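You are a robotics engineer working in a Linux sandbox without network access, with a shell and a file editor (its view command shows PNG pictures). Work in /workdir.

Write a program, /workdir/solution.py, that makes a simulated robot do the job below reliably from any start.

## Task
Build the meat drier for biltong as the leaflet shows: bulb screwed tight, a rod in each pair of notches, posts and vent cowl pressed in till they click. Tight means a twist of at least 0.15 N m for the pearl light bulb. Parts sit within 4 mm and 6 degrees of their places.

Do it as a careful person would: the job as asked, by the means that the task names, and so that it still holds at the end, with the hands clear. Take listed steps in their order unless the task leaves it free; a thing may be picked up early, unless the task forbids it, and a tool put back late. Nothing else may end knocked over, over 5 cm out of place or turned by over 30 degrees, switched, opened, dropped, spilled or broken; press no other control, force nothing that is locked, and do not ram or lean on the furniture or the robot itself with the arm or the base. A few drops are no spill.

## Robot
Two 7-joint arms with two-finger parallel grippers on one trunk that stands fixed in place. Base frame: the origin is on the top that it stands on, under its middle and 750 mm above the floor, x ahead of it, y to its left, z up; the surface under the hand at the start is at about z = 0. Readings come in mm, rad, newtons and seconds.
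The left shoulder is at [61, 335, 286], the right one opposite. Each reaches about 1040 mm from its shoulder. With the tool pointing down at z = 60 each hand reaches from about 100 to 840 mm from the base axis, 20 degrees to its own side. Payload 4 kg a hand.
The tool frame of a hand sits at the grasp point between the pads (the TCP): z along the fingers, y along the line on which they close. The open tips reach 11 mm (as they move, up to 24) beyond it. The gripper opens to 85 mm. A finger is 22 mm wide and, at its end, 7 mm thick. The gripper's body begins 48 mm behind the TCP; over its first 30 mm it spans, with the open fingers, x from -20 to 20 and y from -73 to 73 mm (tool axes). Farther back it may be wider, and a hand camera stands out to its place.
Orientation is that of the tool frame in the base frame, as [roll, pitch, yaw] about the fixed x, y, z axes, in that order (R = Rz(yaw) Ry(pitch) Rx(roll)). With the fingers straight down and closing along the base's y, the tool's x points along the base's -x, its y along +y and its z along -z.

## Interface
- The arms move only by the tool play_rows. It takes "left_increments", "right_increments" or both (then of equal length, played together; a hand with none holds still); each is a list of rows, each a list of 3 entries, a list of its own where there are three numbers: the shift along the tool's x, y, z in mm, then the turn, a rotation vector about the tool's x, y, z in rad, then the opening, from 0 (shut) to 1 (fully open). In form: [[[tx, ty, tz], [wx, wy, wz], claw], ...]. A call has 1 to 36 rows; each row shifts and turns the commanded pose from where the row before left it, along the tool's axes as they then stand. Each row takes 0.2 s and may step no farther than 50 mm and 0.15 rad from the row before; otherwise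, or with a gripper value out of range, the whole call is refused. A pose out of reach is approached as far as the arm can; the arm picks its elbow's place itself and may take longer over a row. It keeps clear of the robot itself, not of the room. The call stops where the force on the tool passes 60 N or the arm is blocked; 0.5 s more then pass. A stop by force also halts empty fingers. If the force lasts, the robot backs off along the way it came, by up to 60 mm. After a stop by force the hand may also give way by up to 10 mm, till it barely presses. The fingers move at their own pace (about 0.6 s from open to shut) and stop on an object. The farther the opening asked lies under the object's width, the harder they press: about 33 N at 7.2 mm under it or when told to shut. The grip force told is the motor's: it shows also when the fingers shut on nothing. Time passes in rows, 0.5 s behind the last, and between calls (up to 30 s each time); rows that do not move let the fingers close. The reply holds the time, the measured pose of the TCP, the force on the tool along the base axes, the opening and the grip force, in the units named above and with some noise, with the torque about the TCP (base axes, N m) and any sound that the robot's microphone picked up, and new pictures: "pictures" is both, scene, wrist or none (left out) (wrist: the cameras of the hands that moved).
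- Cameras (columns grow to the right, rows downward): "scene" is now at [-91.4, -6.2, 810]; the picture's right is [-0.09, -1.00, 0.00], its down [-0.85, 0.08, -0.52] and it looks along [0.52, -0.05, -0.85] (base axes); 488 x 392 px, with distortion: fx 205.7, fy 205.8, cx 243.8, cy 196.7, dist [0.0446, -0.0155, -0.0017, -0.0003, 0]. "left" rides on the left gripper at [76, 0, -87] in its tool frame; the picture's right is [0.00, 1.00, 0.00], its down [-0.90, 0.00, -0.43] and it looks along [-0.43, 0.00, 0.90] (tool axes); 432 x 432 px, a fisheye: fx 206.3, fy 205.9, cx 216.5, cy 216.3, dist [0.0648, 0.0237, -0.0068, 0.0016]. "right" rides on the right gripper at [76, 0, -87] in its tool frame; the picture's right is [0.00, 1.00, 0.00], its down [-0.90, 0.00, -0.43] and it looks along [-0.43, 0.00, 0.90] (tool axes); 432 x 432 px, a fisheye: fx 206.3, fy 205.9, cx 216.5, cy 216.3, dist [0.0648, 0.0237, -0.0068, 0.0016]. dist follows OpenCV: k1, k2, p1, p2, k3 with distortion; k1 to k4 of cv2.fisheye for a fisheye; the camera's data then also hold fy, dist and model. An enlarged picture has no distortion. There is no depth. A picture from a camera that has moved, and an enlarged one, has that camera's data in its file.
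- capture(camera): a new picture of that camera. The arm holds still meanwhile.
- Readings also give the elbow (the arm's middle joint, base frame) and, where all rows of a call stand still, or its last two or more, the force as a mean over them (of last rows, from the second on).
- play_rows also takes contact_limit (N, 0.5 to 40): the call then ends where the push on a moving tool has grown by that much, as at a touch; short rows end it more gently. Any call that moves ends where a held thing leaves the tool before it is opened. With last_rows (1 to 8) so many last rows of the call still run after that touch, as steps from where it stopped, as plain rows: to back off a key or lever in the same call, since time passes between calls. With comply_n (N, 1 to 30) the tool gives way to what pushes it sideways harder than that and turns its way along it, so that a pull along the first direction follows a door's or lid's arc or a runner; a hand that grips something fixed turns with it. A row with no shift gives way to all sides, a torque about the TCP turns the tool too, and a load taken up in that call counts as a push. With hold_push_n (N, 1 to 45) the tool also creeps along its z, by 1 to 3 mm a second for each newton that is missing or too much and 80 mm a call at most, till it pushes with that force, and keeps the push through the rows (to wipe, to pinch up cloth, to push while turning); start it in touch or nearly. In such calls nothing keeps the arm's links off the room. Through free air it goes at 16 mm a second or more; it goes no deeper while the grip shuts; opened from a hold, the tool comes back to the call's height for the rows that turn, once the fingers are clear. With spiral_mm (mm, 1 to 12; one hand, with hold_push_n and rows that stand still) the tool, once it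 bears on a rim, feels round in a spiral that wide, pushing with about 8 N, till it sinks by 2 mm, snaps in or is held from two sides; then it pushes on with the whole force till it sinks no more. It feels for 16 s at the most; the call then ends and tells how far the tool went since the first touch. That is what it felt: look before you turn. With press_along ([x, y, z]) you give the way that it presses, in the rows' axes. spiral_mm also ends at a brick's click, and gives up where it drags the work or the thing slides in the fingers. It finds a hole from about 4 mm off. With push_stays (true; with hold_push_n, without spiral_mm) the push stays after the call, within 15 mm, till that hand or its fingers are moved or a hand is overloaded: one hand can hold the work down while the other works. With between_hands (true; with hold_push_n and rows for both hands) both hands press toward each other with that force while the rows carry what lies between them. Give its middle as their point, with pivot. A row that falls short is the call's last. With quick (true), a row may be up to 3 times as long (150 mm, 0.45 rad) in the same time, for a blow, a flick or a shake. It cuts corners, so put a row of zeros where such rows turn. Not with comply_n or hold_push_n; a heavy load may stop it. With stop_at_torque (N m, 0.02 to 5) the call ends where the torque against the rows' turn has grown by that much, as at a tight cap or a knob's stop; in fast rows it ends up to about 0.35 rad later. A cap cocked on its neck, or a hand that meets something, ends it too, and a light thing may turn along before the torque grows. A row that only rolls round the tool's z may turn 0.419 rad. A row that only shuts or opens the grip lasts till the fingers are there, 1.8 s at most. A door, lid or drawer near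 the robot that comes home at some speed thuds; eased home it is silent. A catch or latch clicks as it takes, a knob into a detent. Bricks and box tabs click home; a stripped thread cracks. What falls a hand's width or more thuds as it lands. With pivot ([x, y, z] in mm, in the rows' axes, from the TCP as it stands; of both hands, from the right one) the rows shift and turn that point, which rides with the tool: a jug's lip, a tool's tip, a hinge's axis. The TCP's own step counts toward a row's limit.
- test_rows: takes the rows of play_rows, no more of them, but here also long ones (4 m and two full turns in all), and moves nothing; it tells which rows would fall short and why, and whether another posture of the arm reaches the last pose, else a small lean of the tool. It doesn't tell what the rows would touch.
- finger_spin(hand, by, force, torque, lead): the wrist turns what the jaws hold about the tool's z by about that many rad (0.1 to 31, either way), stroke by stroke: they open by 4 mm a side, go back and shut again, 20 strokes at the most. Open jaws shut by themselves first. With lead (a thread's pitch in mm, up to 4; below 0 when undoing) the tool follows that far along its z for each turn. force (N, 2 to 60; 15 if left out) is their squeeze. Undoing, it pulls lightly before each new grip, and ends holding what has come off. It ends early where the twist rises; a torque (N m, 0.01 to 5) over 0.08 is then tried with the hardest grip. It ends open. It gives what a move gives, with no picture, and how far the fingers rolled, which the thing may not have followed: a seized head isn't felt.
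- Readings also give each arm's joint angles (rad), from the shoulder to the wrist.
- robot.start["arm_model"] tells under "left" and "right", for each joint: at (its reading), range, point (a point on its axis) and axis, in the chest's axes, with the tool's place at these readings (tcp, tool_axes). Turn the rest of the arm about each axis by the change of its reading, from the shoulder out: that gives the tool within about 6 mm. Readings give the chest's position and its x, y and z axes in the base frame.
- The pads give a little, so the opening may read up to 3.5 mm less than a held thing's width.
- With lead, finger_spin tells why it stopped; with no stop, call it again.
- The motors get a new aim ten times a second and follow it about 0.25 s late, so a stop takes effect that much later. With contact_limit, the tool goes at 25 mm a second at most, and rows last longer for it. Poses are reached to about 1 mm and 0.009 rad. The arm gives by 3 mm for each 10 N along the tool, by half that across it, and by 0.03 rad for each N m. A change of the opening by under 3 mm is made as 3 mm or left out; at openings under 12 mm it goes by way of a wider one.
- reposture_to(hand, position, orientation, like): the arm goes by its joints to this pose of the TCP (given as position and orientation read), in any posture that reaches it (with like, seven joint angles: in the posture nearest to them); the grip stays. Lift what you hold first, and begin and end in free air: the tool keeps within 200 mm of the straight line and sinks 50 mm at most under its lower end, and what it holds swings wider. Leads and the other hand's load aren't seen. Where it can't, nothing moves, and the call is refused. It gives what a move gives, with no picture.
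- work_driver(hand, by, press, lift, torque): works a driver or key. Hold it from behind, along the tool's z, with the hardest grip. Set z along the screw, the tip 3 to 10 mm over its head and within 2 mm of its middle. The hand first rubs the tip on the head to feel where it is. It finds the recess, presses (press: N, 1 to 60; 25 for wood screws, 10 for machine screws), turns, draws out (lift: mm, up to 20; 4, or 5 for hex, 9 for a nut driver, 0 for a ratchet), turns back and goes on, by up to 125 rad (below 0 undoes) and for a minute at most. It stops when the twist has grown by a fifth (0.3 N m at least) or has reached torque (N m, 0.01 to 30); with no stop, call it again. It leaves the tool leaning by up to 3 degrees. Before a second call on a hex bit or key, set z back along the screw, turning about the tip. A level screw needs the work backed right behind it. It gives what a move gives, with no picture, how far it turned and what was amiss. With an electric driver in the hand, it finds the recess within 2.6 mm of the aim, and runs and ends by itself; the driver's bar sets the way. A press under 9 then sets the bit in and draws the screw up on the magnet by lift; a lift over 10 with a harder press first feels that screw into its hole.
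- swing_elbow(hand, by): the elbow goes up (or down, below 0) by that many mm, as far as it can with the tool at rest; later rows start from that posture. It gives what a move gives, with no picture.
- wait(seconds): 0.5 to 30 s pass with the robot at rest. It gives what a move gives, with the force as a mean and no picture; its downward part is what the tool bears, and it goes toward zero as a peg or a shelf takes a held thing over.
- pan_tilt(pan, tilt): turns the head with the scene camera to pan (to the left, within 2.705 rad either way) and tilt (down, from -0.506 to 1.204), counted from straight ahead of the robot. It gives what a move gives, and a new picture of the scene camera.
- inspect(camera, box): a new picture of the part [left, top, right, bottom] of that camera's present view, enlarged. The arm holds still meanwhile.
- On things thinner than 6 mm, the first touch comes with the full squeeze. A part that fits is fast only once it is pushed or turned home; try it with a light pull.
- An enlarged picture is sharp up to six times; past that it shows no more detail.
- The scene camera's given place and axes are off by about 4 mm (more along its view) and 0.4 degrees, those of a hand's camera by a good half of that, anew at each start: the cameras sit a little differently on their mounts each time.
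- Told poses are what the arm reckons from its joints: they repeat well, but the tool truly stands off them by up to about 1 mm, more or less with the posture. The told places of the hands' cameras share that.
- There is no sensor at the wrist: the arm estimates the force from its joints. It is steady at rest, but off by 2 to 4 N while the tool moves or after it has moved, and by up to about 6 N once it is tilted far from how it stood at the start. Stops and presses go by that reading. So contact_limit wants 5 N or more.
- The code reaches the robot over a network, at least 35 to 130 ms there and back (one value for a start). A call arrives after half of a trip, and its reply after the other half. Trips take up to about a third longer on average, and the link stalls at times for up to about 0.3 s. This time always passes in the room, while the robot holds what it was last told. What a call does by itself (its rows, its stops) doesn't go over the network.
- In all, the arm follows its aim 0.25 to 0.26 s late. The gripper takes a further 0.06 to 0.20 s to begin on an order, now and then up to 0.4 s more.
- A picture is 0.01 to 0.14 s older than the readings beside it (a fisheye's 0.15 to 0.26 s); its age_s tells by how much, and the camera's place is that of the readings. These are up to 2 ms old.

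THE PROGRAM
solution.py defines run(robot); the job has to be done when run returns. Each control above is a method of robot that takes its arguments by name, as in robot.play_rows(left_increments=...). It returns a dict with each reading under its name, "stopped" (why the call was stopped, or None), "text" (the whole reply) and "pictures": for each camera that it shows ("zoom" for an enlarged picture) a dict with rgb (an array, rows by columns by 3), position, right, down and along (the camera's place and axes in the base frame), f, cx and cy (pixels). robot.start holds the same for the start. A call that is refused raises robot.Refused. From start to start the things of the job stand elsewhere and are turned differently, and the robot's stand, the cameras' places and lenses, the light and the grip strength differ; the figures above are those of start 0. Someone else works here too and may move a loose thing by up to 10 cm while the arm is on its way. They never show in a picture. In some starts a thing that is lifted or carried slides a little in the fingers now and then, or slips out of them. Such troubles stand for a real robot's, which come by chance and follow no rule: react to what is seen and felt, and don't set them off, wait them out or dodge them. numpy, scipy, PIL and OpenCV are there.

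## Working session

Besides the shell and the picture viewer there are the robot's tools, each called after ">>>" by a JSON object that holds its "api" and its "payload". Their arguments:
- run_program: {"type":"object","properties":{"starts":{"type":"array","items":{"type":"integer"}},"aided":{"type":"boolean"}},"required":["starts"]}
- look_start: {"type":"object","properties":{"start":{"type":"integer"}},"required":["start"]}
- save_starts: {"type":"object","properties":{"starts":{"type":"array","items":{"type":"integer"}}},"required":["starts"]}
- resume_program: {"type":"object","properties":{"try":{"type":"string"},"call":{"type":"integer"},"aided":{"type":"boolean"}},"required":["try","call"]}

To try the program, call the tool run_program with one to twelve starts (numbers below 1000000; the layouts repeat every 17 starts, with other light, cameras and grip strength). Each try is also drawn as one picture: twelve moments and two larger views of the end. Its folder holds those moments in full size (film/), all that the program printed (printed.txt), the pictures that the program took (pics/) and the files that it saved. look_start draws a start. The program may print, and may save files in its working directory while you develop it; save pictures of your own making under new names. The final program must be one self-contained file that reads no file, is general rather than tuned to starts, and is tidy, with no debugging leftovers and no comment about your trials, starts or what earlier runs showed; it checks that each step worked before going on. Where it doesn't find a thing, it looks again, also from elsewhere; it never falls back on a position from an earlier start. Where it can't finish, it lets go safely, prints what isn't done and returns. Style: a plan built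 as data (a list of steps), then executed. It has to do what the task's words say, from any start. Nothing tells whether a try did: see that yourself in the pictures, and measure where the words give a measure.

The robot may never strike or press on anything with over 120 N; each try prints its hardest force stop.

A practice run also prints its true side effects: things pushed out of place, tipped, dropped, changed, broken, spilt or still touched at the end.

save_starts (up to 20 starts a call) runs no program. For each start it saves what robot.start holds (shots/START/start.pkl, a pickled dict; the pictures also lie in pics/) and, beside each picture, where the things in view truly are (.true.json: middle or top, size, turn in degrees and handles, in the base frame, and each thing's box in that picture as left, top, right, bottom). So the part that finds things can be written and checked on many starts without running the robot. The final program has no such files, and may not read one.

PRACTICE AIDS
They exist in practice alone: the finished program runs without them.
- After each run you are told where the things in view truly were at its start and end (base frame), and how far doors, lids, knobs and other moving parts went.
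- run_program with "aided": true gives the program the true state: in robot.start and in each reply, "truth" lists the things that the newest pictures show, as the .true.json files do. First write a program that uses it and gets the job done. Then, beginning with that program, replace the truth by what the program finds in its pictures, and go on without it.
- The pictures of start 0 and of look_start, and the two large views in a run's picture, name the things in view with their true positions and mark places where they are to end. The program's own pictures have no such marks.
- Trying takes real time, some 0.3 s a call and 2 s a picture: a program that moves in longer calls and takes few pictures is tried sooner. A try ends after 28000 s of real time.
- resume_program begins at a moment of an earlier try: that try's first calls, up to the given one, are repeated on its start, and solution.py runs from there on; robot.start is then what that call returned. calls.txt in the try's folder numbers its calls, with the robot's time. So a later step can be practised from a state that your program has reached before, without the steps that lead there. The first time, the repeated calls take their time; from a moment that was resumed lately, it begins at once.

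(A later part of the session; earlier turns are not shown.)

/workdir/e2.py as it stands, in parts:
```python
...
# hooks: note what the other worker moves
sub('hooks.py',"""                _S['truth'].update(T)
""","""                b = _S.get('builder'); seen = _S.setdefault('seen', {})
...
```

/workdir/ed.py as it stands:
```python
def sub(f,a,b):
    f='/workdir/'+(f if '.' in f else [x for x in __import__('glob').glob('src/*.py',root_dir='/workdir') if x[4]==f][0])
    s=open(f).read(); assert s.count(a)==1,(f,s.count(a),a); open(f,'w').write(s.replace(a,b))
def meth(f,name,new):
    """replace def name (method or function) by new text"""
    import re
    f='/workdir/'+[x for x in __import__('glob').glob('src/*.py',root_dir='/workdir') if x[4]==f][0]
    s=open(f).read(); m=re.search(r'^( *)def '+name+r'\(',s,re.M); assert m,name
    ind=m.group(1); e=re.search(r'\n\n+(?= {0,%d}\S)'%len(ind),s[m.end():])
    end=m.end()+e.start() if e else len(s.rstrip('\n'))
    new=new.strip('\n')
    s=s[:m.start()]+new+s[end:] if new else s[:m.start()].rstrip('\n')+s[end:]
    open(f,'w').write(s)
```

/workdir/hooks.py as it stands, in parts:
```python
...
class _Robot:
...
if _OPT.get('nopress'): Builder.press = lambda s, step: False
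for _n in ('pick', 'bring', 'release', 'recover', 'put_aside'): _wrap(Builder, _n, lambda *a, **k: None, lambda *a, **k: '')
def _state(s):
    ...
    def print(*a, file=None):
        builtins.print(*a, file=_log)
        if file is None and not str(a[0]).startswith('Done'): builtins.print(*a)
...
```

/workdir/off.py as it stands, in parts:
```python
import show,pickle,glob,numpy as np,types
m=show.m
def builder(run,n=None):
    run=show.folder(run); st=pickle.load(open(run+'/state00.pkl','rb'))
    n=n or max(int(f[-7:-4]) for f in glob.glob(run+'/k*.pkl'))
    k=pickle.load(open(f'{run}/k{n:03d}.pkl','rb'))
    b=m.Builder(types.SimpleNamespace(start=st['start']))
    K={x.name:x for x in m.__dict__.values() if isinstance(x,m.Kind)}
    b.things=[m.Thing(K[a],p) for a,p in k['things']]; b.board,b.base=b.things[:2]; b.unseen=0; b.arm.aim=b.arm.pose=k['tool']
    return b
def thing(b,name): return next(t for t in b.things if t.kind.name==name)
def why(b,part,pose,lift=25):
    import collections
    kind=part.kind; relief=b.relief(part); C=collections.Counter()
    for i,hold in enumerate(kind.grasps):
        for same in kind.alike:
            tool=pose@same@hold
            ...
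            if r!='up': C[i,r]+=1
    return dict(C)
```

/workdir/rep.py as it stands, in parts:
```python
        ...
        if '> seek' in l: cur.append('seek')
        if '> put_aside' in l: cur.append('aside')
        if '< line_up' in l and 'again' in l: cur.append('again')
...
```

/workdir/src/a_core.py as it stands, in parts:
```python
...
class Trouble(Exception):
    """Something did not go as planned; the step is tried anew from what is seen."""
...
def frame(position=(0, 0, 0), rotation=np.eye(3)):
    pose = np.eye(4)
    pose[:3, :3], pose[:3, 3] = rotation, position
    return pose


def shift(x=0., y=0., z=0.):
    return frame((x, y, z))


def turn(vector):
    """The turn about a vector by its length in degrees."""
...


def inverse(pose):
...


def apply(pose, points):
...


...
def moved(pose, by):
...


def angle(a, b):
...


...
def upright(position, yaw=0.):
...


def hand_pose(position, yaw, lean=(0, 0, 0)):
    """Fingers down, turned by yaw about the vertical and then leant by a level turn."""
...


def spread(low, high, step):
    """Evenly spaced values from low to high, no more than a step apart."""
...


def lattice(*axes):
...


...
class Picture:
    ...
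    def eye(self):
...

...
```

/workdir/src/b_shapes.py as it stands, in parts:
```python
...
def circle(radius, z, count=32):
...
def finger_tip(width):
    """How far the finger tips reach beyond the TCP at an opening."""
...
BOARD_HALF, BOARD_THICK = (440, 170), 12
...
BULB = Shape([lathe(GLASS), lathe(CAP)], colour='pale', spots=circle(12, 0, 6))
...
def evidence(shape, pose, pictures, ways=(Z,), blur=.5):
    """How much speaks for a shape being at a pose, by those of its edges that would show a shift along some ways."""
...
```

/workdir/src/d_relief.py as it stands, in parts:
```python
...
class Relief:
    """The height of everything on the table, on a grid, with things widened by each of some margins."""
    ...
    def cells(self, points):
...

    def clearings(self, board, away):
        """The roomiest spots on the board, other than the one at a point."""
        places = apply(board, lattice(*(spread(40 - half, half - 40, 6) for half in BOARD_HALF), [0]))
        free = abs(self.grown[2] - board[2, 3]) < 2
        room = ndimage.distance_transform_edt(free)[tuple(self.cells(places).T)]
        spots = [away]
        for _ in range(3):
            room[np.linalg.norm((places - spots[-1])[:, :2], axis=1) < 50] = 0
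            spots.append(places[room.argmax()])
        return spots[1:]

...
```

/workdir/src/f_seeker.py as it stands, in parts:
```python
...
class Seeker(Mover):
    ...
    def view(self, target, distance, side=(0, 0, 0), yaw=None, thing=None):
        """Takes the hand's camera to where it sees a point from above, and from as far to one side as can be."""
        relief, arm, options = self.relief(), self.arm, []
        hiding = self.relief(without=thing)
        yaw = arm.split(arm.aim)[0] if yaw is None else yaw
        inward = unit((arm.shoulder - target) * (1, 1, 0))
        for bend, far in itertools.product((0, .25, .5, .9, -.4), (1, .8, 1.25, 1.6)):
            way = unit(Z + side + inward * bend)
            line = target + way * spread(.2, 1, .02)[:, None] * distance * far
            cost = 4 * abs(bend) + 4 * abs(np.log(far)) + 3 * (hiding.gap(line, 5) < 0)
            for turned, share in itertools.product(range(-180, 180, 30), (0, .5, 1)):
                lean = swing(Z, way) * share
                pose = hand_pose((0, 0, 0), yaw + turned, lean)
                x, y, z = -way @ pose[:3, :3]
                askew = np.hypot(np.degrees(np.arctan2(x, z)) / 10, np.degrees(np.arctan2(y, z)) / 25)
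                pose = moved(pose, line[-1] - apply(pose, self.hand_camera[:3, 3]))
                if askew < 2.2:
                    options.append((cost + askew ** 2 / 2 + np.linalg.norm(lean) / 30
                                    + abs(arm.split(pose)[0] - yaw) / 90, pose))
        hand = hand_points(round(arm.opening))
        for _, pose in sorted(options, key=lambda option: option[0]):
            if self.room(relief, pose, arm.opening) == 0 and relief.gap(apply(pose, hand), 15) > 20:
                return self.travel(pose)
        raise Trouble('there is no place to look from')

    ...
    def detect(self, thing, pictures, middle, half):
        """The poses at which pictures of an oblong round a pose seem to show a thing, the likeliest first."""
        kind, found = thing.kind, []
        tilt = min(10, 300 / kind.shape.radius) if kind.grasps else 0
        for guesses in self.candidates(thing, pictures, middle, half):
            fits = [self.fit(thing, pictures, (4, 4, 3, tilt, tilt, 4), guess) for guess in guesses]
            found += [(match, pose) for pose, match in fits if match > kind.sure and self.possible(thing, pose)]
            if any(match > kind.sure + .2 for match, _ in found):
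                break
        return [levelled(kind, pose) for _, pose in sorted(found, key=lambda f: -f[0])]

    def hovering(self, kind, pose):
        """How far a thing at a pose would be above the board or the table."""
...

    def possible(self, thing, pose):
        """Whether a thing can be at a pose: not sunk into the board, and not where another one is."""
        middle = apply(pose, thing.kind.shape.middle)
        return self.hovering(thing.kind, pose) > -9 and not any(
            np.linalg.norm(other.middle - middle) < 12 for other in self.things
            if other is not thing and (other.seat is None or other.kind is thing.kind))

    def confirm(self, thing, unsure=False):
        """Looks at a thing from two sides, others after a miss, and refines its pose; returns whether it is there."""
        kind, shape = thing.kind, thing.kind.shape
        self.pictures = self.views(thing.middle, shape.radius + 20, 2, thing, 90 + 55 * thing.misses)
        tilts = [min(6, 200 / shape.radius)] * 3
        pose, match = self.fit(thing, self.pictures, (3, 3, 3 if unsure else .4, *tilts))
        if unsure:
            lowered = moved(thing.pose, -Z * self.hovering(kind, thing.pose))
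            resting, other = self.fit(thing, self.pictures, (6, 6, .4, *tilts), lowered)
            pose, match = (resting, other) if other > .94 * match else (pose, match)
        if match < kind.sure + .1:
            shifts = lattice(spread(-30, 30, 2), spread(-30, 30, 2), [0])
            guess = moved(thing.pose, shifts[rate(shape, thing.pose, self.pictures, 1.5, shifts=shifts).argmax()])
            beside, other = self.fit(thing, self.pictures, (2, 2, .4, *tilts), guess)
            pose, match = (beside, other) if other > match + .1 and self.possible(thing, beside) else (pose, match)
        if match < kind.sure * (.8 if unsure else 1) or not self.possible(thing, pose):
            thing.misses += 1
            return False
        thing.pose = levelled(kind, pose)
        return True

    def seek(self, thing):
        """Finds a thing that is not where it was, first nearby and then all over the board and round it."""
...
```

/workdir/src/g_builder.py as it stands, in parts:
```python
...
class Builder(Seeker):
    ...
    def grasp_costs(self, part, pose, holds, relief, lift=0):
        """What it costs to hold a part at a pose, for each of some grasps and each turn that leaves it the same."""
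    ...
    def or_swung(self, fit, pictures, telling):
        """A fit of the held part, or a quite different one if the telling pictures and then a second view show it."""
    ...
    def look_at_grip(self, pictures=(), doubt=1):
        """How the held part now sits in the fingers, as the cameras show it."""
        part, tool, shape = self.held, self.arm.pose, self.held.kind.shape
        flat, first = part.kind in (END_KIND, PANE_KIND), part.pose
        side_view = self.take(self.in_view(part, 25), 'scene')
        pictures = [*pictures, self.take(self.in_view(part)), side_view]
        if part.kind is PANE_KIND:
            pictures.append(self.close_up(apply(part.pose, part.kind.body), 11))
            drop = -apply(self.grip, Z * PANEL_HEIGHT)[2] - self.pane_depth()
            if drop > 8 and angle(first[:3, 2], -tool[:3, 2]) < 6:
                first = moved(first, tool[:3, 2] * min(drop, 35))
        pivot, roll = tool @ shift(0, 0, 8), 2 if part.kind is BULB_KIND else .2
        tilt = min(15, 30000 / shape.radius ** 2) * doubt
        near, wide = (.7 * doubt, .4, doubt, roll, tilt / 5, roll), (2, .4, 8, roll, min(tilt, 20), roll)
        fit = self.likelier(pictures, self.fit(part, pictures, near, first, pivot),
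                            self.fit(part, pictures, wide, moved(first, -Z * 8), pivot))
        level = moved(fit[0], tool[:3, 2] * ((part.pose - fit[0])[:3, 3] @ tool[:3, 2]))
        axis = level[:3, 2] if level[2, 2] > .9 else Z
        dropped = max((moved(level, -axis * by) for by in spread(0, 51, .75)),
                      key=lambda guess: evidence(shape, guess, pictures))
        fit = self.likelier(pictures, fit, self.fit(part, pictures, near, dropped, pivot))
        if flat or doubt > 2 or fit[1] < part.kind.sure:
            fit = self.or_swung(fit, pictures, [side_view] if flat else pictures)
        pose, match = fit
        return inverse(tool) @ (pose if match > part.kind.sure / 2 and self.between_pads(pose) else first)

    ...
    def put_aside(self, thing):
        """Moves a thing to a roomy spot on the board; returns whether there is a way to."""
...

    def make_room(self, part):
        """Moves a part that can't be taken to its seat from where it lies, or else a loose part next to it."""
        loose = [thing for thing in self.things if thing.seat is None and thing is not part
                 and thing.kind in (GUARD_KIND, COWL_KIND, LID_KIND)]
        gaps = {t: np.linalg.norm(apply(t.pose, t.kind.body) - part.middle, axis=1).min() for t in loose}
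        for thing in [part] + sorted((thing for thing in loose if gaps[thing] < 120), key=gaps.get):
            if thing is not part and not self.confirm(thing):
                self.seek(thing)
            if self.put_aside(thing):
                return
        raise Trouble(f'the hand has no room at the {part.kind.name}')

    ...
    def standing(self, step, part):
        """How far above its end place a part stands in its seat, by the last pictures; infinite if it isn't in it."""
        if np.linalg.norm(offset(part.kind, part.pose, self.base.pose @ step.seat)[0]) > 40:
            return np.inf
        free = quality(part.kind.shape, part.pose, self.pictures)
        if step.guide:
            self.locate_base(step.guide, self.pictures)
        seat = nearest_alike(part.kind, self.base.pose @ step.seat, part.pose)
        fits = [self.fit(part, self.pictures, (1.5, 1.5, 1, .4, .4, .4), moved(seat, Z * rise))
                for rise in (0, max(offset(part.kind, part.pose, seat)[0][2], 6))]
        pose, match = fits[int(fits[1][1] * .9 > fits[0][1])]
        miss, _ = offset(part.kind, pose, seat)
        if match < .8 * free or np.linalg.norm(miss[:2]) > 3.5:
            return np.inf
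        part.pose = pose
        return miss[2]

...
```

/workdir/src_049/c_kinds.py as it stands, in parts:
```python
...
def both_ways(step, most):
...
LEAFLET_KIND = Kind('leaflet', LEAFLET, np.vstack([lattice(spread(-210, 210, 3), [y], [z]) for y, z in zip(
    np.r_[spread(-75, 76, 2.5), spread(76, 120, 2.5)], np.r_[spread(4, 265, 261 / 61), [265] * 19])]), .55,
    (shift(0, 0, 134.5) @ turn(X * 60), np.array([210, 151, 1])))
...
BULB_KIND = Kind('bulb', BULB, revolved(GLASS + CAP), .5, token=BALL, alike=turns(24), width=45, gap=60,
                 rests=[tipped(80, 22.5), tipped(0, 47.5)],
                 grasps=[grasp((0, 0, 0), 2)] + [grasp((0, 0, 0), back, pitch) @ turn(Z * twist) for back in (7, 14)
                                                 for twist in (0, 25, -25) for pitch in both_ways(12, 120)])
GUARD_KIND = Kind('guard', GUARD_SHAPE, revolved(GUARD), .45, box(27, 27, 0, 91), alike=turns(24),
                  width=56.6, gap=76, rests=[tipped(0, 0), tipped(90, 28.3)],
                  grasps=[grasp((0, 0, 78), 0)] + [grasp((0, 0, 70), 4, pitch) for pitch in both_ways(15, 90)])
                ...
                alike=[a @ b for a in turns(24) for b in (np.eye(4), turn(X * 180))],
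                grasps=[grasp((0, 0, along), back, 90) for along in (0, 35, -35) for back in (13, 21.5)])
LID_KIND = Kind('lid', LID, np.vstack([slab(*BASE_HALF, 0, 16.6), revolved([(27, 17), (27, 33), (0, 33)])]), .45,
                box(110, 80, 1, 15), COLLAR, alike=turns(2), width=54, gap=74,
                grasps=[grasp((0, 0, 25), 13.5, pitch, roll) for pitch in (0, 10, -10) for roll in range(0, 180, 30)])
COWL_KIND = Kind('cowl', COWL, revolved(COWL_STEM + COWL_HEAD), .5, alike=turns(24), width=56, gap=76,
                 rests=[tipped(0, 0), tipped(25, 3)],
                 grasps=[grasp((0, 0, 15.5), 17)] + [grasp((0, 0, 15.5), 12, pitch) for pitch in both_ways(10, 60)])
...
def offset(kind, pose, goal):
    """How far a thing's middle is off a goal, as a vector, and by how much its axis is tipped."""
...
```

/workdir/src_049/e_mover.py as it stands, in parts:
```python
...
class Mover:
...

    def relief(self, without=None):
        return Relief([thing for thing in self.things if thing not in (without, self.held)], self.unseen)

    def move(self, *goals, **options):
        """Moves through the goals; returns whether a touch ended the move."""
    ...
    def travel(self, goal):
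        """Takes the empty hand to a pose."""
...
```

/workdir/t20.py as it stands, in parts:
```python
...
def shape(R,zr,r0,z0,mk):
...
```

View /workdir/v/a.png

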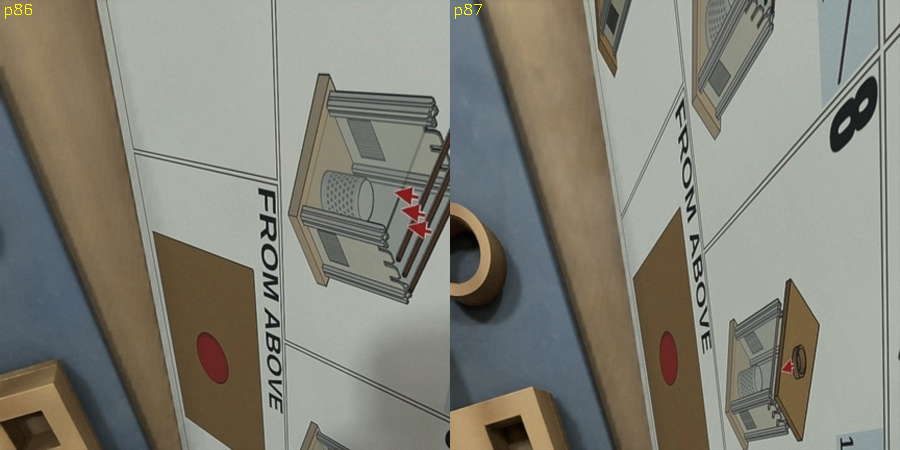

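```bash
cd /workdir; python3 - <<'E'
from ed import *
sub('e','''    def relief(self, without=None):
        return Relief([thing for thing in self.things if thing not in (without, self.held)], self.unseen)''',
'''    def relief(self, *without):
        return Relief([thing for thing in self.things if thing not in (*without, self.held)], self.unseen)''')
sub('f','hiding = self.relief(without=thing)','hiding = self.relief(thing)')
meth('f','possible','''
    def possible(self, thing, pose):
        """Whether a thing can be at a pose: not sunk into the board, under the leaflet or where another one is."""
        middle = apply(pose, thing.kind.shape.middle)
        others = [t for t in self.things if t is not thing and (t.seat is None or t.kind is thing.kind)]
        return self.hovering(thing.kind, pose) > -9 and not any(
            np.linalg.norm(other.middle - middle) < 12 or other.kind is LEAFLET_KIND
            and np.linalg.norm((apply(other.pose, other.kind.body) - middle)[:, :2], axis=1).min() < 3
            for other in others)

    def or_tipped(self, bulb, fit, pictures):
        """A fit of the bulb, or another one if the pictures clearly show its cap pointing another way."""
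        centre, ways = fit[0][:3, 3], np.eye(3)
        guesses = [upright(centre, yaw) @ turn(Y * tilt) for tilt in range(0, 109, 12)
                   for yaw in spread(0, 360, 12 / max(np.sin(np.radians(tilt)), .01))[1:]]
        guess = max((pose for pose in guesses if angle(pose[:3, 2], fit[0][:3, 2]) > 15),
                    key=lambda pose: evidence(BULB, pose, pictures, ways, 1.5))
        other = self.fit(bulb, pictures, (.5, .5, .5, 5, 5, 5), guess, frame(centre))
        own, rival = (evidence(BULB, pose, pictures, ways) for pose, _ in (fit, other))
        return other if rival > max(1.12 * own, own + 48) else fit
''')
sub('f','''        if match < kind.sure * (.8 if unsure else 1) or''','''        if kind is BULB_KIND and unsure:
            pose, match = self.or_tipped(thing, (pose, match), self.pictures)
        if match < kind.sure * (.8 if unsure else 1) or''')
sub('g','''        if flat or doubt > 2 or fit[1] < part.kind.sure:
            fit = self.or_swung(fit, pictures, [side_view] if flat else pictures)
        pose, match = fit
''','''        fit = self.or_swung(fit, pictures, [side_view] if flat else pictures)
        pose, match = self.or_tipped(part, fit, pictures) if part.kind is BULB_KIND else fit
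''')
sub('g','''        if np.linalg.norm(offset(part.kind, part.pose, self.base.pose @ step.seat)[0]) > 40:
            return np.inf''','''        miss, tilt = offset(part.kind, part.pose, self.base.pose @ step.seat)
        if np.linalg.norm(miss) > 40 or tilt > 20:
            return np.inf''')
sub('c','for along in (0, 35, -35) for back in (13, 21.5)','for along in [0] + both_ways(30, 90) for back in (13, 21.5)')
meth('d','clearings','''
    def spaces(self, places, level):
        """How far it is from some places to anything that is higher or lower than a level."""
        return self.CELL * ndimage.distance_transform_edt(abs(self.grown[2] - level) < 2)[tuple(self.cells(places).T)]

    def clearings(self, board, away):
        """The roomiest spots on the board, other than the one at a point."""
        places = apply(board, lattice(*(spread(40 - half, half - 40, 6) for half in BOARD_HALF), [0]))
        room, spots = self.spaces(places, board[2, 3]), [away]
        for _ in range(3):
            room[np.linalg.norm((places - spots[-1])[:, :2], axis=1) < 50] = 0
            spots.append(places[room.argmax()])
        return spots[1:]
''')
meth('g','make_room','''
    def nudge(self, part):
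        """Pushes a part a little way towards free room with the shut fingers."""
        relief, body = self.relief(part), apply(part.pose, part.kind.body)
        foot, top = body[:, 2].min(), body[:, 2].max()
        crest = body[body[:, 2] > top - 2].mean(0)
        ways = circle(1, 0, 16)
        for way in ways[np.argsort(-relief.spaces(crest + 35 * ways, foot))[:5]]:
            rear = min((body - crest)[abs((body - crest) @ np.cross(Z, way)) < 12] @ way) - 14
            for depth, lean, yaw in itertools.product((.7, .35), (0, 20, 40), range(0, 360, 90)):
                tip = crest + rear * way - Z * depth * (top - foot)
                start = hand_pose(tip, np.degrees(np.arctan2(way[1], way[0])) + yaw, np.cross(Z, way) * lean)
                start, back = start @ shift(0, 0, -finger_tip(0)), shift(0, 0, -60)
                end = moved(start, 45 * way)
                if max(self.room(relief, pose, 0) for pose in (start @ back, start, end, end @ back)) < np.inf:
                    self.move(opening=0, rest=1)
                    self.travel(start @ back)
                    self.move(start, end, step=4, contact_limit=7)
                    return self.move(self.arm.aim @ back, step=15)
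        raise Trouble(f'the hand has no room at the {part.kind.name}')

    def make_room(self, part):
        """Moves a part that can't be taken to its seat from where it lies, or else a loose part next to it."""
        gaps = {t: np.linalg.norm(apply(t.pose, t.kind.body) - part.middle, axis=1).min() for t in self.things
                if t.seat is None and t is not part and t.kind in (GUARD_KIND, COWL_KIND, LID_KIND)}
        loose = sorted((thing for thing in gaps if gaps[thing] < 120), key=gaps.get)
        if self.grasp_costs(part, part.pose, part.kind.grasps, self.relief(part, *loose), 25)[0].min() < np.inf:
            for thing in [part] + loose:
                if thing is not part and not self.confirm(thing):
                    self.seek(thing)
                if self.put_aside(thing):
                    return
        self.nudge(part)
''')
sub('hooks.py',"'recover', 'put_aside')","'recover', 'put_aside', 'nudge')")
sub('rep.py',"        if '> put_aside' in l:","        if '> nudge' in l: cur.append('nudge')\n        if '> put_aside' in l:")
E
python3 - <<'E'
import off,numpy as np,show
m=off.m; np.set_printoptions(precision=2,suppress=True)
B=m.inverse(m.upright((484.7,-94.9,0),135))
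for run,n,name in (('051_start118',47,'bulb'),('051_start117',None,'rod')):
    b=off.builder(run,n); g=off.thing(b,name); print(m.apply(B,g.middle))
    print(b.grasp_costs(g,g.pose,g.kind.grasps,b.relief(g),25)[0].min())
    b.travel=lambda p: print('travel',m.apply(B,p[:3,3]),B[:3,:3]@p[:3,2]); b.move=lambda *g,**k: print('move',[m.apply(B,p[:3,3]) for p in g],k)
    try: b.nudge(g)
    except m.Trouble as e: print(e)
E
grep -n "bulb slipped" -A3 runs/051_start118/log.txt | head -5 | cut -c1-100; grep "= 10 " runs/051_start117/log.txt
```

```text
[-114.47   72.87   88.6 ]
0.23737099201443038
move [] {'opening': 0, 'rest': 1}
travel [-86.59 102.12 158.27] [ 0. -0. -1.]
move [array([-86.59, 102.12,  98.27]), array([-118.41,   70.3 ,   98.27])] {'step': 4, 'contact_limit': 7}
move [array([-115.04,  148.53,  304.43])] {'step': 15}
[-30.08 -45.98  20.82]
2.447519457953574
the hand has no room at the rod
133:screw in the bulb: the bulb slipped out of the fingers
134-  79  141.2   > recover 
135-  80  144.2    . play 6 {'contact_limit': 15} [-95.2  68.5 169.3] w37.5 F [1, 0, 0] J [0.7, 0.4,
136-  81  146.5   . play 8  [ 11.7  68.8 230.8] w37.5 F [0, 0, 1] J [0.8, 0.4, 0.3, 1.7, 0.1, 1.2, -
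 677 1057.8  > build ==================== 10 lay rod 1 in its notches real 962s
```

```bash
cd /workdir; ls runs | tail -8; wc -l src/*; cat mk.py; cat rep.py
```

```text
049_start116
050_start115
051_start117
051_start118
051_start119
051_start120
051_start121
051_start122
  306 src/a_core.py
  373 src/b_shapes.py
  130 src/c_kinds.py
  139 src/d_relief.py
   57 src/e_mover.py
  282 src/f_seeker.py
  471 src/g_builder.py
   30 src/h_plan.py
 1788 total
import sys,dev
s=dev.build()
if len(sys.argv)>1 and sys.argv[1]=='final': pass
else: s+=open('/workdir/hooks.py').read().replace('%OPT%',','.join(sys.argv[1:]))
open('/workdir/solution.py','w').write(s)
compile(s,'solution.py','exec'); print(len(s.split('\n')),'lines')
"""compact report of runs: rep.py 022"""
import sys,glob,re
for d in sorted(glob.glob(f'/workdir/runs/{sys.argv[1]}*'),key=lambda d:int(d.split('start')[1])):
    L=open(d+'/log.txt').read().split('\n'); out=[]; cur=[]; n=-1; worst=0
    def flush():
        if cur: out.append(f"{n}:"+','.join(cur))
    picks=ins=0
    for l in L:
        m=re.search(r'=+ (\d+) ',l)
        if m: flush(); cur=[]; n=int(m.group(1)); picks=0; continue
        if '> pick' in l:
            picks+=1
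            if picks>(2 if n==0 else 1): cur.append('repick')
        if 'FAULT' in l: cur.append('FAULT')
        if 'SLID' in l: cur.append('slid')
        m=re.search(r'check_grip.*ERR\[(.*?)\]',l)
        if m:
            e=[float(x) for x in m.group(1).split()]
            if max(abs(e[0]),abs(e[1]))>2.5 or abs(e[2])>4: cur.append('E'+str([round(x) for x in e]).replace(' ',''))
        if 'MOVED' in l: cur.append('MOVED '+l.split('MOVED')[1].split('[')[0].split()[-1])
        if "'contact_limit': 10}" in l and 'TOUCH' in l: cur.append('touch')
        if 'passed its limit' in l and re.match(r' *\d+ ',l): cur.append('FORCE')
        if 'thud' in l: cur.append('thud')
        if 'out of reach' in l: cur.append('reach')
        if '> seek' in l: cur.append('seek')
        if '> nudge' in l: cur.append('nudge')
        if '> put_aside' in l: cur.append('aside')
        if '< line_up' in l and 'again' in l: cur.append('again')
        if l and not re.match(r' *\d+ ',l) and not l.startswith(('Done','real')): cur.append('"'+l.split(': ')[-1][:60]+'"' if not l.startswith('Stopped') else l[:60])
    flush()
    print(d.split('/')[-1],f'done {sum(l.startswith("Done") for l in L)}',' | '.join(out)[:int(sys.argv[2]) if len(sys.argv)>2 else 600])
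```

```bash
cd /workdir; cat src/a_core.py src/d_relief.py
```

```text
"""Builds the biltong drier with the right arm. Lengths are in mm, angles in degrees, poses are 4 x 4 matrices."""
import itertools
from contextlib import suppress
from dataclasses import dataclass, field
from functools import cache

import cv2
import numpy as np
from scipy import ndimage, sparse
from scipy.sparse.csgraph import dijkstra
from scipy.spatial.transform import Rotation

X, Y, Z = np.eye(3)


class Trouble(Exception):
    """Something did not go as planned; the step is tried anew from what is seen."""


class Lost(Exception):
    """The job can't go on."""


# ---------------------------------------------------------------- geometry

def unit(v):
    return v / np.maximum(np.linalg.norm(v, axis=-1, keepdims=True), 1e-9)


def frame(position=(0, 0, 0), rotation=np.eye(3)):
    pose = np.eye(4)
    pose[:3, :3], pose[:3, 3] = rotation, position
    return pose


def shift(x=0., y=0., z=0.):
    return frame((x, y, z))


def turn(vector):
    """The turn about a vector by its length in degrees."""
    return frame(rotation=Rotation.from_rotvec(np.radians(vector)).as_matrix())


def inverse(pose):
    return frame(-pose[:3, :3].T @ pose[:3, 3], pose[:3, :3].T)


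def apply(pose, points):
    return np.asarray(points) @ pose[:3, :3].T + pose[:3, 3]


def turn_of(pose):
    return np.degrees(Rotation.from_matrix(pose[:3, :3]).as_rotvec())


def nudged(pose, by):
    """The pose shifted by by[:3] and turned by by[3:], both in its own axes."""
    return pose @ frame(by[:3], turn(by[3:])[:3, :3])


def moved(pose, by):
    return frame(pose[:3, 3] + by, pose[:3, :3])


def angle(a, b):
    return np.degrees(np.arccos(np.clip(unit(a) @ unit(b), -1, 1)))


def swing(a, b):
    """The shortest turn from direction a to direction b, as a vector."""
    return unit(np.cross(a, b)) * angle(a, b)


def apart(a, b):
    """How far two poses are apart, with a degree counted as 1.5 mm."""
    return np.linalg.norm(a[:3, 3] - b[:3, 3]) + 1.5 * np.linalg.norm(turn_of(inverse(a) @ b))


def heading(pose):
    return np.degrees(np.arctan2(pose[1, 0], pose[0, 0]))


def upright(position, yaw=0.):
    return moved(turn(Z * yaw), position)


def hand_pose(position, yaw, lean=(0, 0, 0)):
    """Fingers down, turned by yaw about the vertical and then leant by a level turn."""
    return moved(turn(lean) @ turn(Z * yaw) @ turn(Y * 180), position)


def spread(low, high, step):
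    """Evenly spaced values from low to high, no more than a step apart."""
    return np.linspace(low, high, int(np.ceil((high - low) / step)) + 1)


def lattice(*axes):
    return np.stack(np.meshgrid(*axes, indexing='ij'), -1).reshape(-1, len(axes)).astype(float)


# ---------------------------------------------------------------- pictures

class Picture:
    """A picture and its camera. mount corrects the camera's told pose; boxes are what may hide things in it."""

    def __init__(self, data, mount=np.zeros(6), arm_boxes=()):
        self.data, self.mount = data, mount
        self.arm_boxes = self.boxes = list(arm_boxes)
        axes = Rotation.from_matrix(np.column_stack([data['right'], data['down'], data['along']]))
        self.told = frame(data['position'], axes.as_matrix())
        self.size = np.array(self.rgb.shape[1::-1])
        self.tones = np.sqrt(self.rgb + 8)
        self.maps = {}

    @property
    def rgb(self):
        return self.data['rgb'].astype(np.float32)

    @property
    def pose(self):
        return nudged(self.told, self.mount)

    @property
    def eye(self):
        return self.pose[:3, 3]

    def project(self, points):
        return self.pixels(apply(inverse(self.pose), points))

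    def pixels(self, points):
        """The pixels of points that are given in the camera's own axes."""
        data, k = self.data, self.data.get('dist')
        x, y, z = np.moveaxis(points, -1, 0)
        if data.get('model') == 'fisheye':
            r = np.hypot(x, y) + 1e-9
            t = np.minimum(np.arctan2(r, z), 1.5)
            scale = t * (1 + t * t * (k[0] + t * t * (k[1] + t * t * (k[2] + t * t * k[3])))) / r
            a, b = x * scale, y * scale
        else:
            z = np.maximum(z, 1e-3)
            a, b = np.clip(x / z, -2, 2), np.clip(y / z, -2, 2)
            if k is not None:
                r = a * a + b * b
                scale = 1 + r * (k[0] + r * (k[1] + r * k[4]))
                a, b = (a * scale + 2 * k[2] * a * b + k[3] * (r + 2 * a * a),
                        b * scale + 2 * k[3] * a * b + k[2] * (r + 2 * b * b))
        return np.stack([data['f'] * a + data['cx'], data.get('fy', data['f']) * b + data['cy']], -1)

    def shows(self, points):
        """Which points lie inside the picture and behind none of the boxes."""
        local = apply(inverse(self.pose), points)
        pixels = self.pixels(local)
        seen = (local[:, 2] > 5) & np.all((pixels > 3) & (pixels < self.size - 4), axis=1)
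        if self.data.get('model') == 'fisheye':
            seen &= np.linalg.norm(pixels - self.size / 2, axis=1) < .53 * self.size[0]
        if self.boxes:
            poses, halves = (np.array(column) for column in zip(*self.boxes))
            start = (self.eye - poses[:, None, :3, 3]) @ poses[:, :3, :3]
            rays = (points - self.eye) @ poses[:, :3, :3] + 1e-9
            ends = (-halves[:, None] - start) / rays, (halves[:, None] - start) / rays
            enter, leave = np.minimum(*ends).max(2), np.maximum(*ends).min(2)
            seen &= ~((enter < leave) & (enter > 0) & (enter < 1)).any(0)
        return seen

    def scale(self, point):
        """Pixels per mm at a point."""
        steps = self.project(point + np.eye(3)) - self.project(point)
        return np.linalg.det(steps.T @ steps) ** .25

    def edges(self, blur):
        """For each pixel, how clearly an edge runs there, as a vector at twice the angle of its normal."""
        level = round(2 * np.log2(np.clip(blur / .7, 1, 32)))
        if level not in self.maps:
            blur = .7 * 2 ** (level / 2)
            fine = max(.7, blur / 2.5)
            smooth = cv2.GaussianBlur(self.tones, (0, 0), fine)
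            slope = (cv2.Scharr(smooth, -1, 1, 0) + 1j * cv2.Scharr(smooth, -1, 0, 1)) * (fine / 32)
            doubled = (slope ** 2).sum(2) / ((abs(slope) ** 2).sum(2) + .15 ** 2)
            doubled = cv2.GaussianBlur(np.dstack([doubled.real, doubled.imag]), (0, 0), blur * .8)
            self.maps[level] = np.rint(doubled * 127).astype(np.int8)
        return self.maps[level]

    def agreement(self, pixels, normals, blur):
        """How clearly edges with these normals run through the pixels, from -1 to 1."""
        found, (a, b) = self.at(self.edges(blur), pixels), normals.T
        return (found[..., 0] * (a * a - b * b) + found[..., 1] * (2 * a * b)) / 127

    def likeness(self, colour, pixels):
        """How well the pixels match one of COLOURS, from 0 to 1."""
        if colour not in self.maps:
            smooth = cv2.GaussianBlur(self.rgb, (0, 0), 1) + 4
            self.maps[colour] = (np.clip(COLOURS[colour](*np.moveaxis(smooth, 2, 0)), 0, 1) * 255).astype(np.uint8)
        return self.at(self.maps[colour], pixels) / 255

    def at(self, image, pixels):
        column, row = np.moveaxis(np.clip(np.rint(pixels), 0, self.size - 1).astype(int), -1, 0)
        return image[row, column]


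COLOURS = {
    'wood': lambda r, g, b: (r / b - 1.2) * 4,
    'brown': lambda r, g, b: np.minimum((r / g - 1.2) * 5, (150 - g) / 50),
    'red': lambda r, g, b: np.minimum((r / g - 1.45) * 3, (b / g - .7) * 8),
    'pale': lambda r, g, b: np.minimum((.33 - abs(np.log(r / b) - .08)) * 8, (g - 45) / 50),
    'grey': lambda r, g, b: (.4 - abs(np.log(r / b))) * 6,
}


# ---------------------------------------------------------------- the arm

class Arm:
    """One arm: its measured pose, the commanded one (aim), one it has just passed (behind), what replies said."""

    def __init__(self, robot, side):
        self.robot, self.side, self.said = robot, side, ''
        self.read(robot.start)
        self.aim, self.behind, self.opening = self.pose, self.pose, min(self.width, 85)
        joints = np.array(robot.start['arm_model'][side]['point'])
        self.shoulder = robot.start['chest position'] + joints[1] @ np.array(robot.start['chest axes'])
        self.upper_arm, self.forearm = np.linalg.norm(joints[[3, 5]] - joints[[1, 3]], axis=1)
        self.hand_length = np.linalg.norm(robot.start['arm_model'][side]['tcp'] - joints[5])

    def read(self, reply):
        self.reply, self.said = reply, self.said + reply['text']
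        axes = Rotation.from_euler('xyz', reply[self.side + '_orientation']).as_matrix()
        self.pose = frame(reply[self.side + '_position'], axes)
        self.width = reply[self.side + '_grip_width']

    def call(self, control, **arguments):
        """Runs a control that moves this arm by itself, and takes up the pose where it ends."""
        self.read(getattr(self.robot, control)(hand=self.side, **arguments))
        self.aim = self.pose

    def reposture(self, pose):
        """Goes to a pose in free air by the joints, and ends with the elbow up; returns whether there was a way."""
        bearing = self.bearing(self.wrist(pose))
        joints = np.radians((bearing, 20, 0, 80, 0, 85, self.split(pose)[0] - bearing + 170))
        try:
            self.call('reposture_to', position=pose[:3, 3].tolist(), like=joints.tolist(),
                      orientation=Rotation.from_matrix(pose[:3, :3]).as_euler('xyz').tolist())
        except self.robot.Refused:
            return False
        return True

    def wrist(self, pose):
        return pose[:3, 3] - self.hand_length * pose[:3, 2]

    def bearing(self, point):
        x, y, _ = point - self.shoulder
        return np.degrees(np.arctan2(y, x))

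    def split(self, pose):
        """The yaw and lean of a hand pose; the yaw lies within the one turn that the wrist can make."""
        lean = swing(-Z, pose[:3, 2])
        lowest = self.bearing(self.wrist(pose)) - 345
        return (heading(turn(-lean) @ pose) - 180 - lowest) % 360 + lowest, lean

    def elbow(self, pose):
        """Where the elbow is at a hand pose if it is kept up."""
        span = self.wrist(pose) - self.shoulder
        length = np.linalg.norm(span)
        along = min((self.upper_arm ** 2 - self.forearm ** 2 + length ** 2) / (2 * length), self.upper_arm)
        up = unit(Z - unit(span) * unit(span)[2])
        return self.shoulder + along * unit(span) + np.sqrt(self.upper_arm ** 2 - along ** 2) * up

    def spans(self, wrists):
        distance = np.linalg.norm(wrists - self.shoulder, axis=-1)
        return (distance > 300) & (distance < self.upper_arm + self.forearm - 15)

    def ceiling(self, places, pose):
        """How high the hand can go with ease over some places, turned as in a pose."""
        way = places + self.wrist(pose) - pose[:3, 3] - self.shoulder
        spare = (self.upper_arm + self.forearm - 45) ** 2 - (way[:, :2] ** 2).sum(1)
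        return np.sqrt(np.maximum(spare, 0)) - way[:, 2]

    def reaches(self, pose):
        wrist = self.wrist(pose)
        return (self.spans(wrist) and 15 < angle(wrist - self.elbow(pose), pose[:3, 2]) < 109
                and -310 < self.split(pose)[0] - self.bearing(wrist) < -20)

    def between(self, start, end, step, arc):
        """The poses on the straight way from start to end, at most a step and an arc apart."""
        (yaw0, lean0), (yaw1, lean1) = self.split(start), self.split(end)
        way = end[:3, 3] - start[:3, 3]
        count = max(np.linalg.norm(way) / step, (abs(yaw1 - yaw0) + np.linalg.norm(lean1 - lean0)) / arc, 1)
        return [hand_pose(start[:3, 3] + way * t, yaw0 + (yaw1 - yaw0) * t, lean0 + (lean1 - lean0) * t)
                for t in spread(0, 1, 1 / count)[1:]]

    def go(self, *goals, step=35, arc=7, opening=None, rest=0, **options):
        """Moves through the goals and rests for some rows; returns why the move was stopped, if it was."""
        self.opening = self.opening if opening is None else opening
        poses = [self.aim]
        for goal in goals:
            poses += self.between(poses[-1], goal, step, arc)
        poses += [poses[-1]] * rest
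        steps = [inverse(a) @ b for a, b in zip(poses, poses[1:])]
        rows = [[s[:3, 3].tolist(), np.radians(turn_of(s)).tolist(), self.opening / 85] for s in steps]
        for first in range(0, len(rows), 36):
            self.read(self.robot.play_rows(**{self.side + '_increments': rows[first:first + 36]}, **options))
            if self.reply['stopped']:
                break
        gaps, lag = [apart(pose, self.pose) for pose in poses], inverse(self.pose) @ poses[-1]
        self.behind = poses[next((index for index in range(np.argmin(gaps), 0, -1) if gaps[index] > 30), 0)]
        self.aim = nudged(self.pose, np.r_[np.clip(lag[:3, 3], -.8, .8), np.clip(turn_of(lag), -.4, .4)])
        return self.reply['stopped']
# ---------------------------------------------------------------- room to move

MAST = np.vstack([revolved([(0, z), (50, z)]) + X * -z / 9 for z in range(60, 800, 100)])


class Relief:
    """The height of everything on the table, on a grid, with things widened by each of some margins."""
    CELL, CORNER, SIZE = 2, np.array([-700, -1400]), np.array([1100, 1300])
    MARGINS = {2: np.inf, 5: 3, 9: 1, 15: .3}       # with what it costs to come that near

    def __init__(self, things, least=0):
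        points = np.vstack([MAST] + [apply(thing.pose, thing.kind.body) for thing in things])
        points = points[np.argsort(points[:, 2])]
        height = np.zeros(self.SIZE, np.float32)
        height[tuple(self.cells(points).T)] = points[:, 2]
        height = cv2.morphologyEx(np.maximum(height, least), cv2.MORPH_CLOSE, np.ones((3, 3)))
        self.grown = {margin: cv2.dilate(height, cv2.getStructuringElement(cv2.MORPH_ELLIPSE, (margin | 1,) * 2))
                      for margin in self.MARGINS}

    def cells(self, points):
        return np.clip(np.rint((points[..., :2] - self.CORNER) / self.CELL).astype(int), 0, self.SIZE - 1)

    def height(self, points, margin=2):
        return self.grown[margin][tuple(self.cells(points).T)]

    def gap(self, points, margin):
        """How far the points stay above everything."""
        return (points[:, 2] - self.height(points, margin)).min()

    def crowding(self, points):
        cells = tuple(self.cells(points).T)
        return next((cost for margin, cost in self.MARGINS.items()
                     if (points[:, 2] - self.grown[margin][cells]).min() < 1.2), 0)

    def spaces(self, places, level):
        """How far it is from some places to anything that is higher or lower than a level."""
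        return self.CELL * ndimage.distance_transform_edt(abs(self.grown[2] - level) < 2)[tuple(self.cells(places).T)]

    def clearings(self, board, away):
        """The roomiest spots on the board, other than the one at a point."""
        places = apply(board, lattice(*(spread(40 - half, half - 40, 6) for half in BOARD_HALF), [0]))
        room, spots = self.spaces(places, board[2, 3]), [away]
        for _ in range(3):
            room[np.linalg.norm((places - spots[-1])[:, :2], axis=1) < 50] = 0
            spots.append(places[room.argmax()])
        return spots[1:]

    def floor(self, cloud, first, count, margin):
        """How low the origin of a cloud of points can go, on a grid of four cells that begins at a point."""
        cloud = cloud[np.argsort(cloud[:, 2])]
        steps, lowest = np.unique(np.rint(cloud[:, :2] / (2 * self.CELL)).astype(int), axis=0, return_index=True)
        floor = np.full(count, -np.inf, np.float32)
        for (i, j), z in zip(2 * steps + self.cells(first), cloud[lowest, 2].tolist()):
            np.maximum(floor, self.grown[margin][i:i + 4 * count[0]:4, j:j + 4 * count[1]:4] - z, out=floor)
        return floor


def route(arm, relief, board, cloud, goal, clearance, loaded):
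    """The legs of a free way for a cloud of points in the tool frame, from where the arm is to a goal.

    A load is kept low, the empty hand high, and both over the board. The hand turns at one place on the way.
    A leg ends after each climb."""
    step, ends, start = 4 * relief.CELL, (arm.aim, goal), arm.aim[:3, 3]
    low = np.floor((np.minimum(start, goal[:3, 3]) - 180 - start)[:2] / step)
    count = (np.ceil((np.maximum(start, goal[:3, 3]) + 180 - start)[:2] / step) - low + 1).astype(int)
    places = lattice(*(start[k] + step * (low[k] + np.arange(count[k])) for k in (0, 1)), [0])
    attitudes = [p[:3, :3] for p in [arm.aim] + arm.between(arm.aim, goal, np.inf, 6)]
    clouds = cloud @ attitudes[0].T, cloud @ attitudes[-1].T, np.vstack([cloud @ a.T for a in attitudes])
    levels = np.array([relief.floor(c, places[0], count, 9 if loaded else 15) + clearance for c in clouds])
    lowest = levels[:2].min((1, 2))
    if not loaded:
        lowest = [np.minimum(arm.ceiling(places, end), max(start[2], goal[2, 3])).reshape(count) for end in ends]
        levels = np.maximum(levels, np.minimum(*lowest))

    outside = np.maximum(abs(apply(inverse(board), places)[:, :2]) - BOARD_HALF + 50, 0).max(1).reshape(count)
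    prices = []
    for level, least, end in zip(levels, lowest, ends):
        wrists = places + Z * level.reshape(-1, 1) + arm.wrist(end) - end[:3, 3]
        prices.append(1 + outside / 25 + abs(level - least) / 25 + 200 * ~arm.spans(wrists).reshape(count)
                      + np.minimum(ndimage.maximum_filter(level, 5) - level, 60) / 30)
    prices, heights = np.ravel(prices), levels[:2].ravel()
    nodes = np.arange(prices.size).reshape(2, *count)
    pairs = [(nodes[:, 1:], nodes[:, :-1], step), (nodes[..., 1:], nodes[..., :-1], step),
             (nodes[:, 1:, 1:], nodes[:, :-1, :-1], step * 2 ** .5),
             (nodes[:, 1:, :-1], nodes[:, :-1, 1:], step * 2 ** .5), (nodes[0], nodes[1], 10)]
    weights = [(prices[a] + prices[b]) / 2 * (length + abs(heights[a] - heights[b]) / 2) for a, b, length in pairs]
    weights[-1] += 8 * (levels[2] - levels[:2].max(0))
    links = tuple(np.concatenate([pair[k].ravel() for pair in pairs]) for k in (0, 1))
    graph = sparse.csr_matrix((np.concatenate([w.ravel() for w in weights]), links), (prices.size,) * 2)
    first, last = (nodes[k][tuple((np.rint((end[:2, 3] - start[:2]) / step) - low).astype(int))]
                   for k, end in enumerate(ends))
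    onward = dijkstra(graph, directed=False, indices=last, return_predecessors=True)[1]
    path = [first]
    while path[-1] != last:
        path.append(onward[path[-1]])
    layers, spots = np.divmod(path, len(places))
    heights = heights[path]
    turning = np.flatnonzero(np.diff(layers))
    heights[turning] = heights[turning + 1] = levels[2].ravel()[spots[turning]]
    heights = np.maximum(heights[:-1], heights[1:])
    for index in np.flatnonzero(heights[3:] > heights[:-3] + 6)[::-1]:
        heights[index] = heights[index:index + 2].max()
    if not loaded:
        heights = np.minimum(np.maximum.accumulate(np.maximum(heights, start[2])),
                             np.maximum.accumulate(np.maximum(heights, goal[2, 3])[::-1])[::-1])

    legs, begin, z = [[]], 0, start[2]
    while begin < len(heights):
        end = begin + 1
        while end < len(heights) and layers[end + 1] == layers[end] == layers[begin] \
                and np.ptp(heights[begin:end + 1]) < 10:
            end += 1
        level = heights[begin:end].max()
        line = places[spots[begin:end + 1], None, :2].astype(np.float32)
        line = np.vstack([line[0], cv2.approxPolyDP(line, 4, False)[1:-1, 0], line[-1]])
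        legs[-1].append(frame((*line[0], level), ends[layers[begin]][:3, :3]))
        if level > z + 10:
            legs.append([])
        legs[-1] += [frame((*xy, level), ends[layers[end]][:3, :3]) for xy in line[1:]]
        begin, z = end, level
    legs[-1] += [frame((*goal[:2, 3], max(z, goal[2, 3])), goal[:3, :3]), goal]
    return legs


def stretches(arm, relief, load, legs):
    """Legs cut into stretches, short ones where a load (points in the tool frame) would catch if it had slid down."""
    found, poses = [], [arm.aim]
    for leg in legs:
        poses, begin = poses[-1:], 0
        for goal in leg:
            poses += arm.between(poses[-1], goal, 10, 6) if apart(poses[-1], goal) > .1 else []
        floors = np.array([pose[2, 3] - relief.gap(apply(pose, load), 2) for pose in poses])
        for end in range(len(poses)):
            run = floors[begin:end + 1]
            if end - begin > 2 and (run - np.minimum.accumulate(run)).max() > 4:
                found.append(poses[begin + 1:end])
                begin = end - 1
        found.append(poses[begin + 1:])
    return [stretch for stretch in found if stretch]
```

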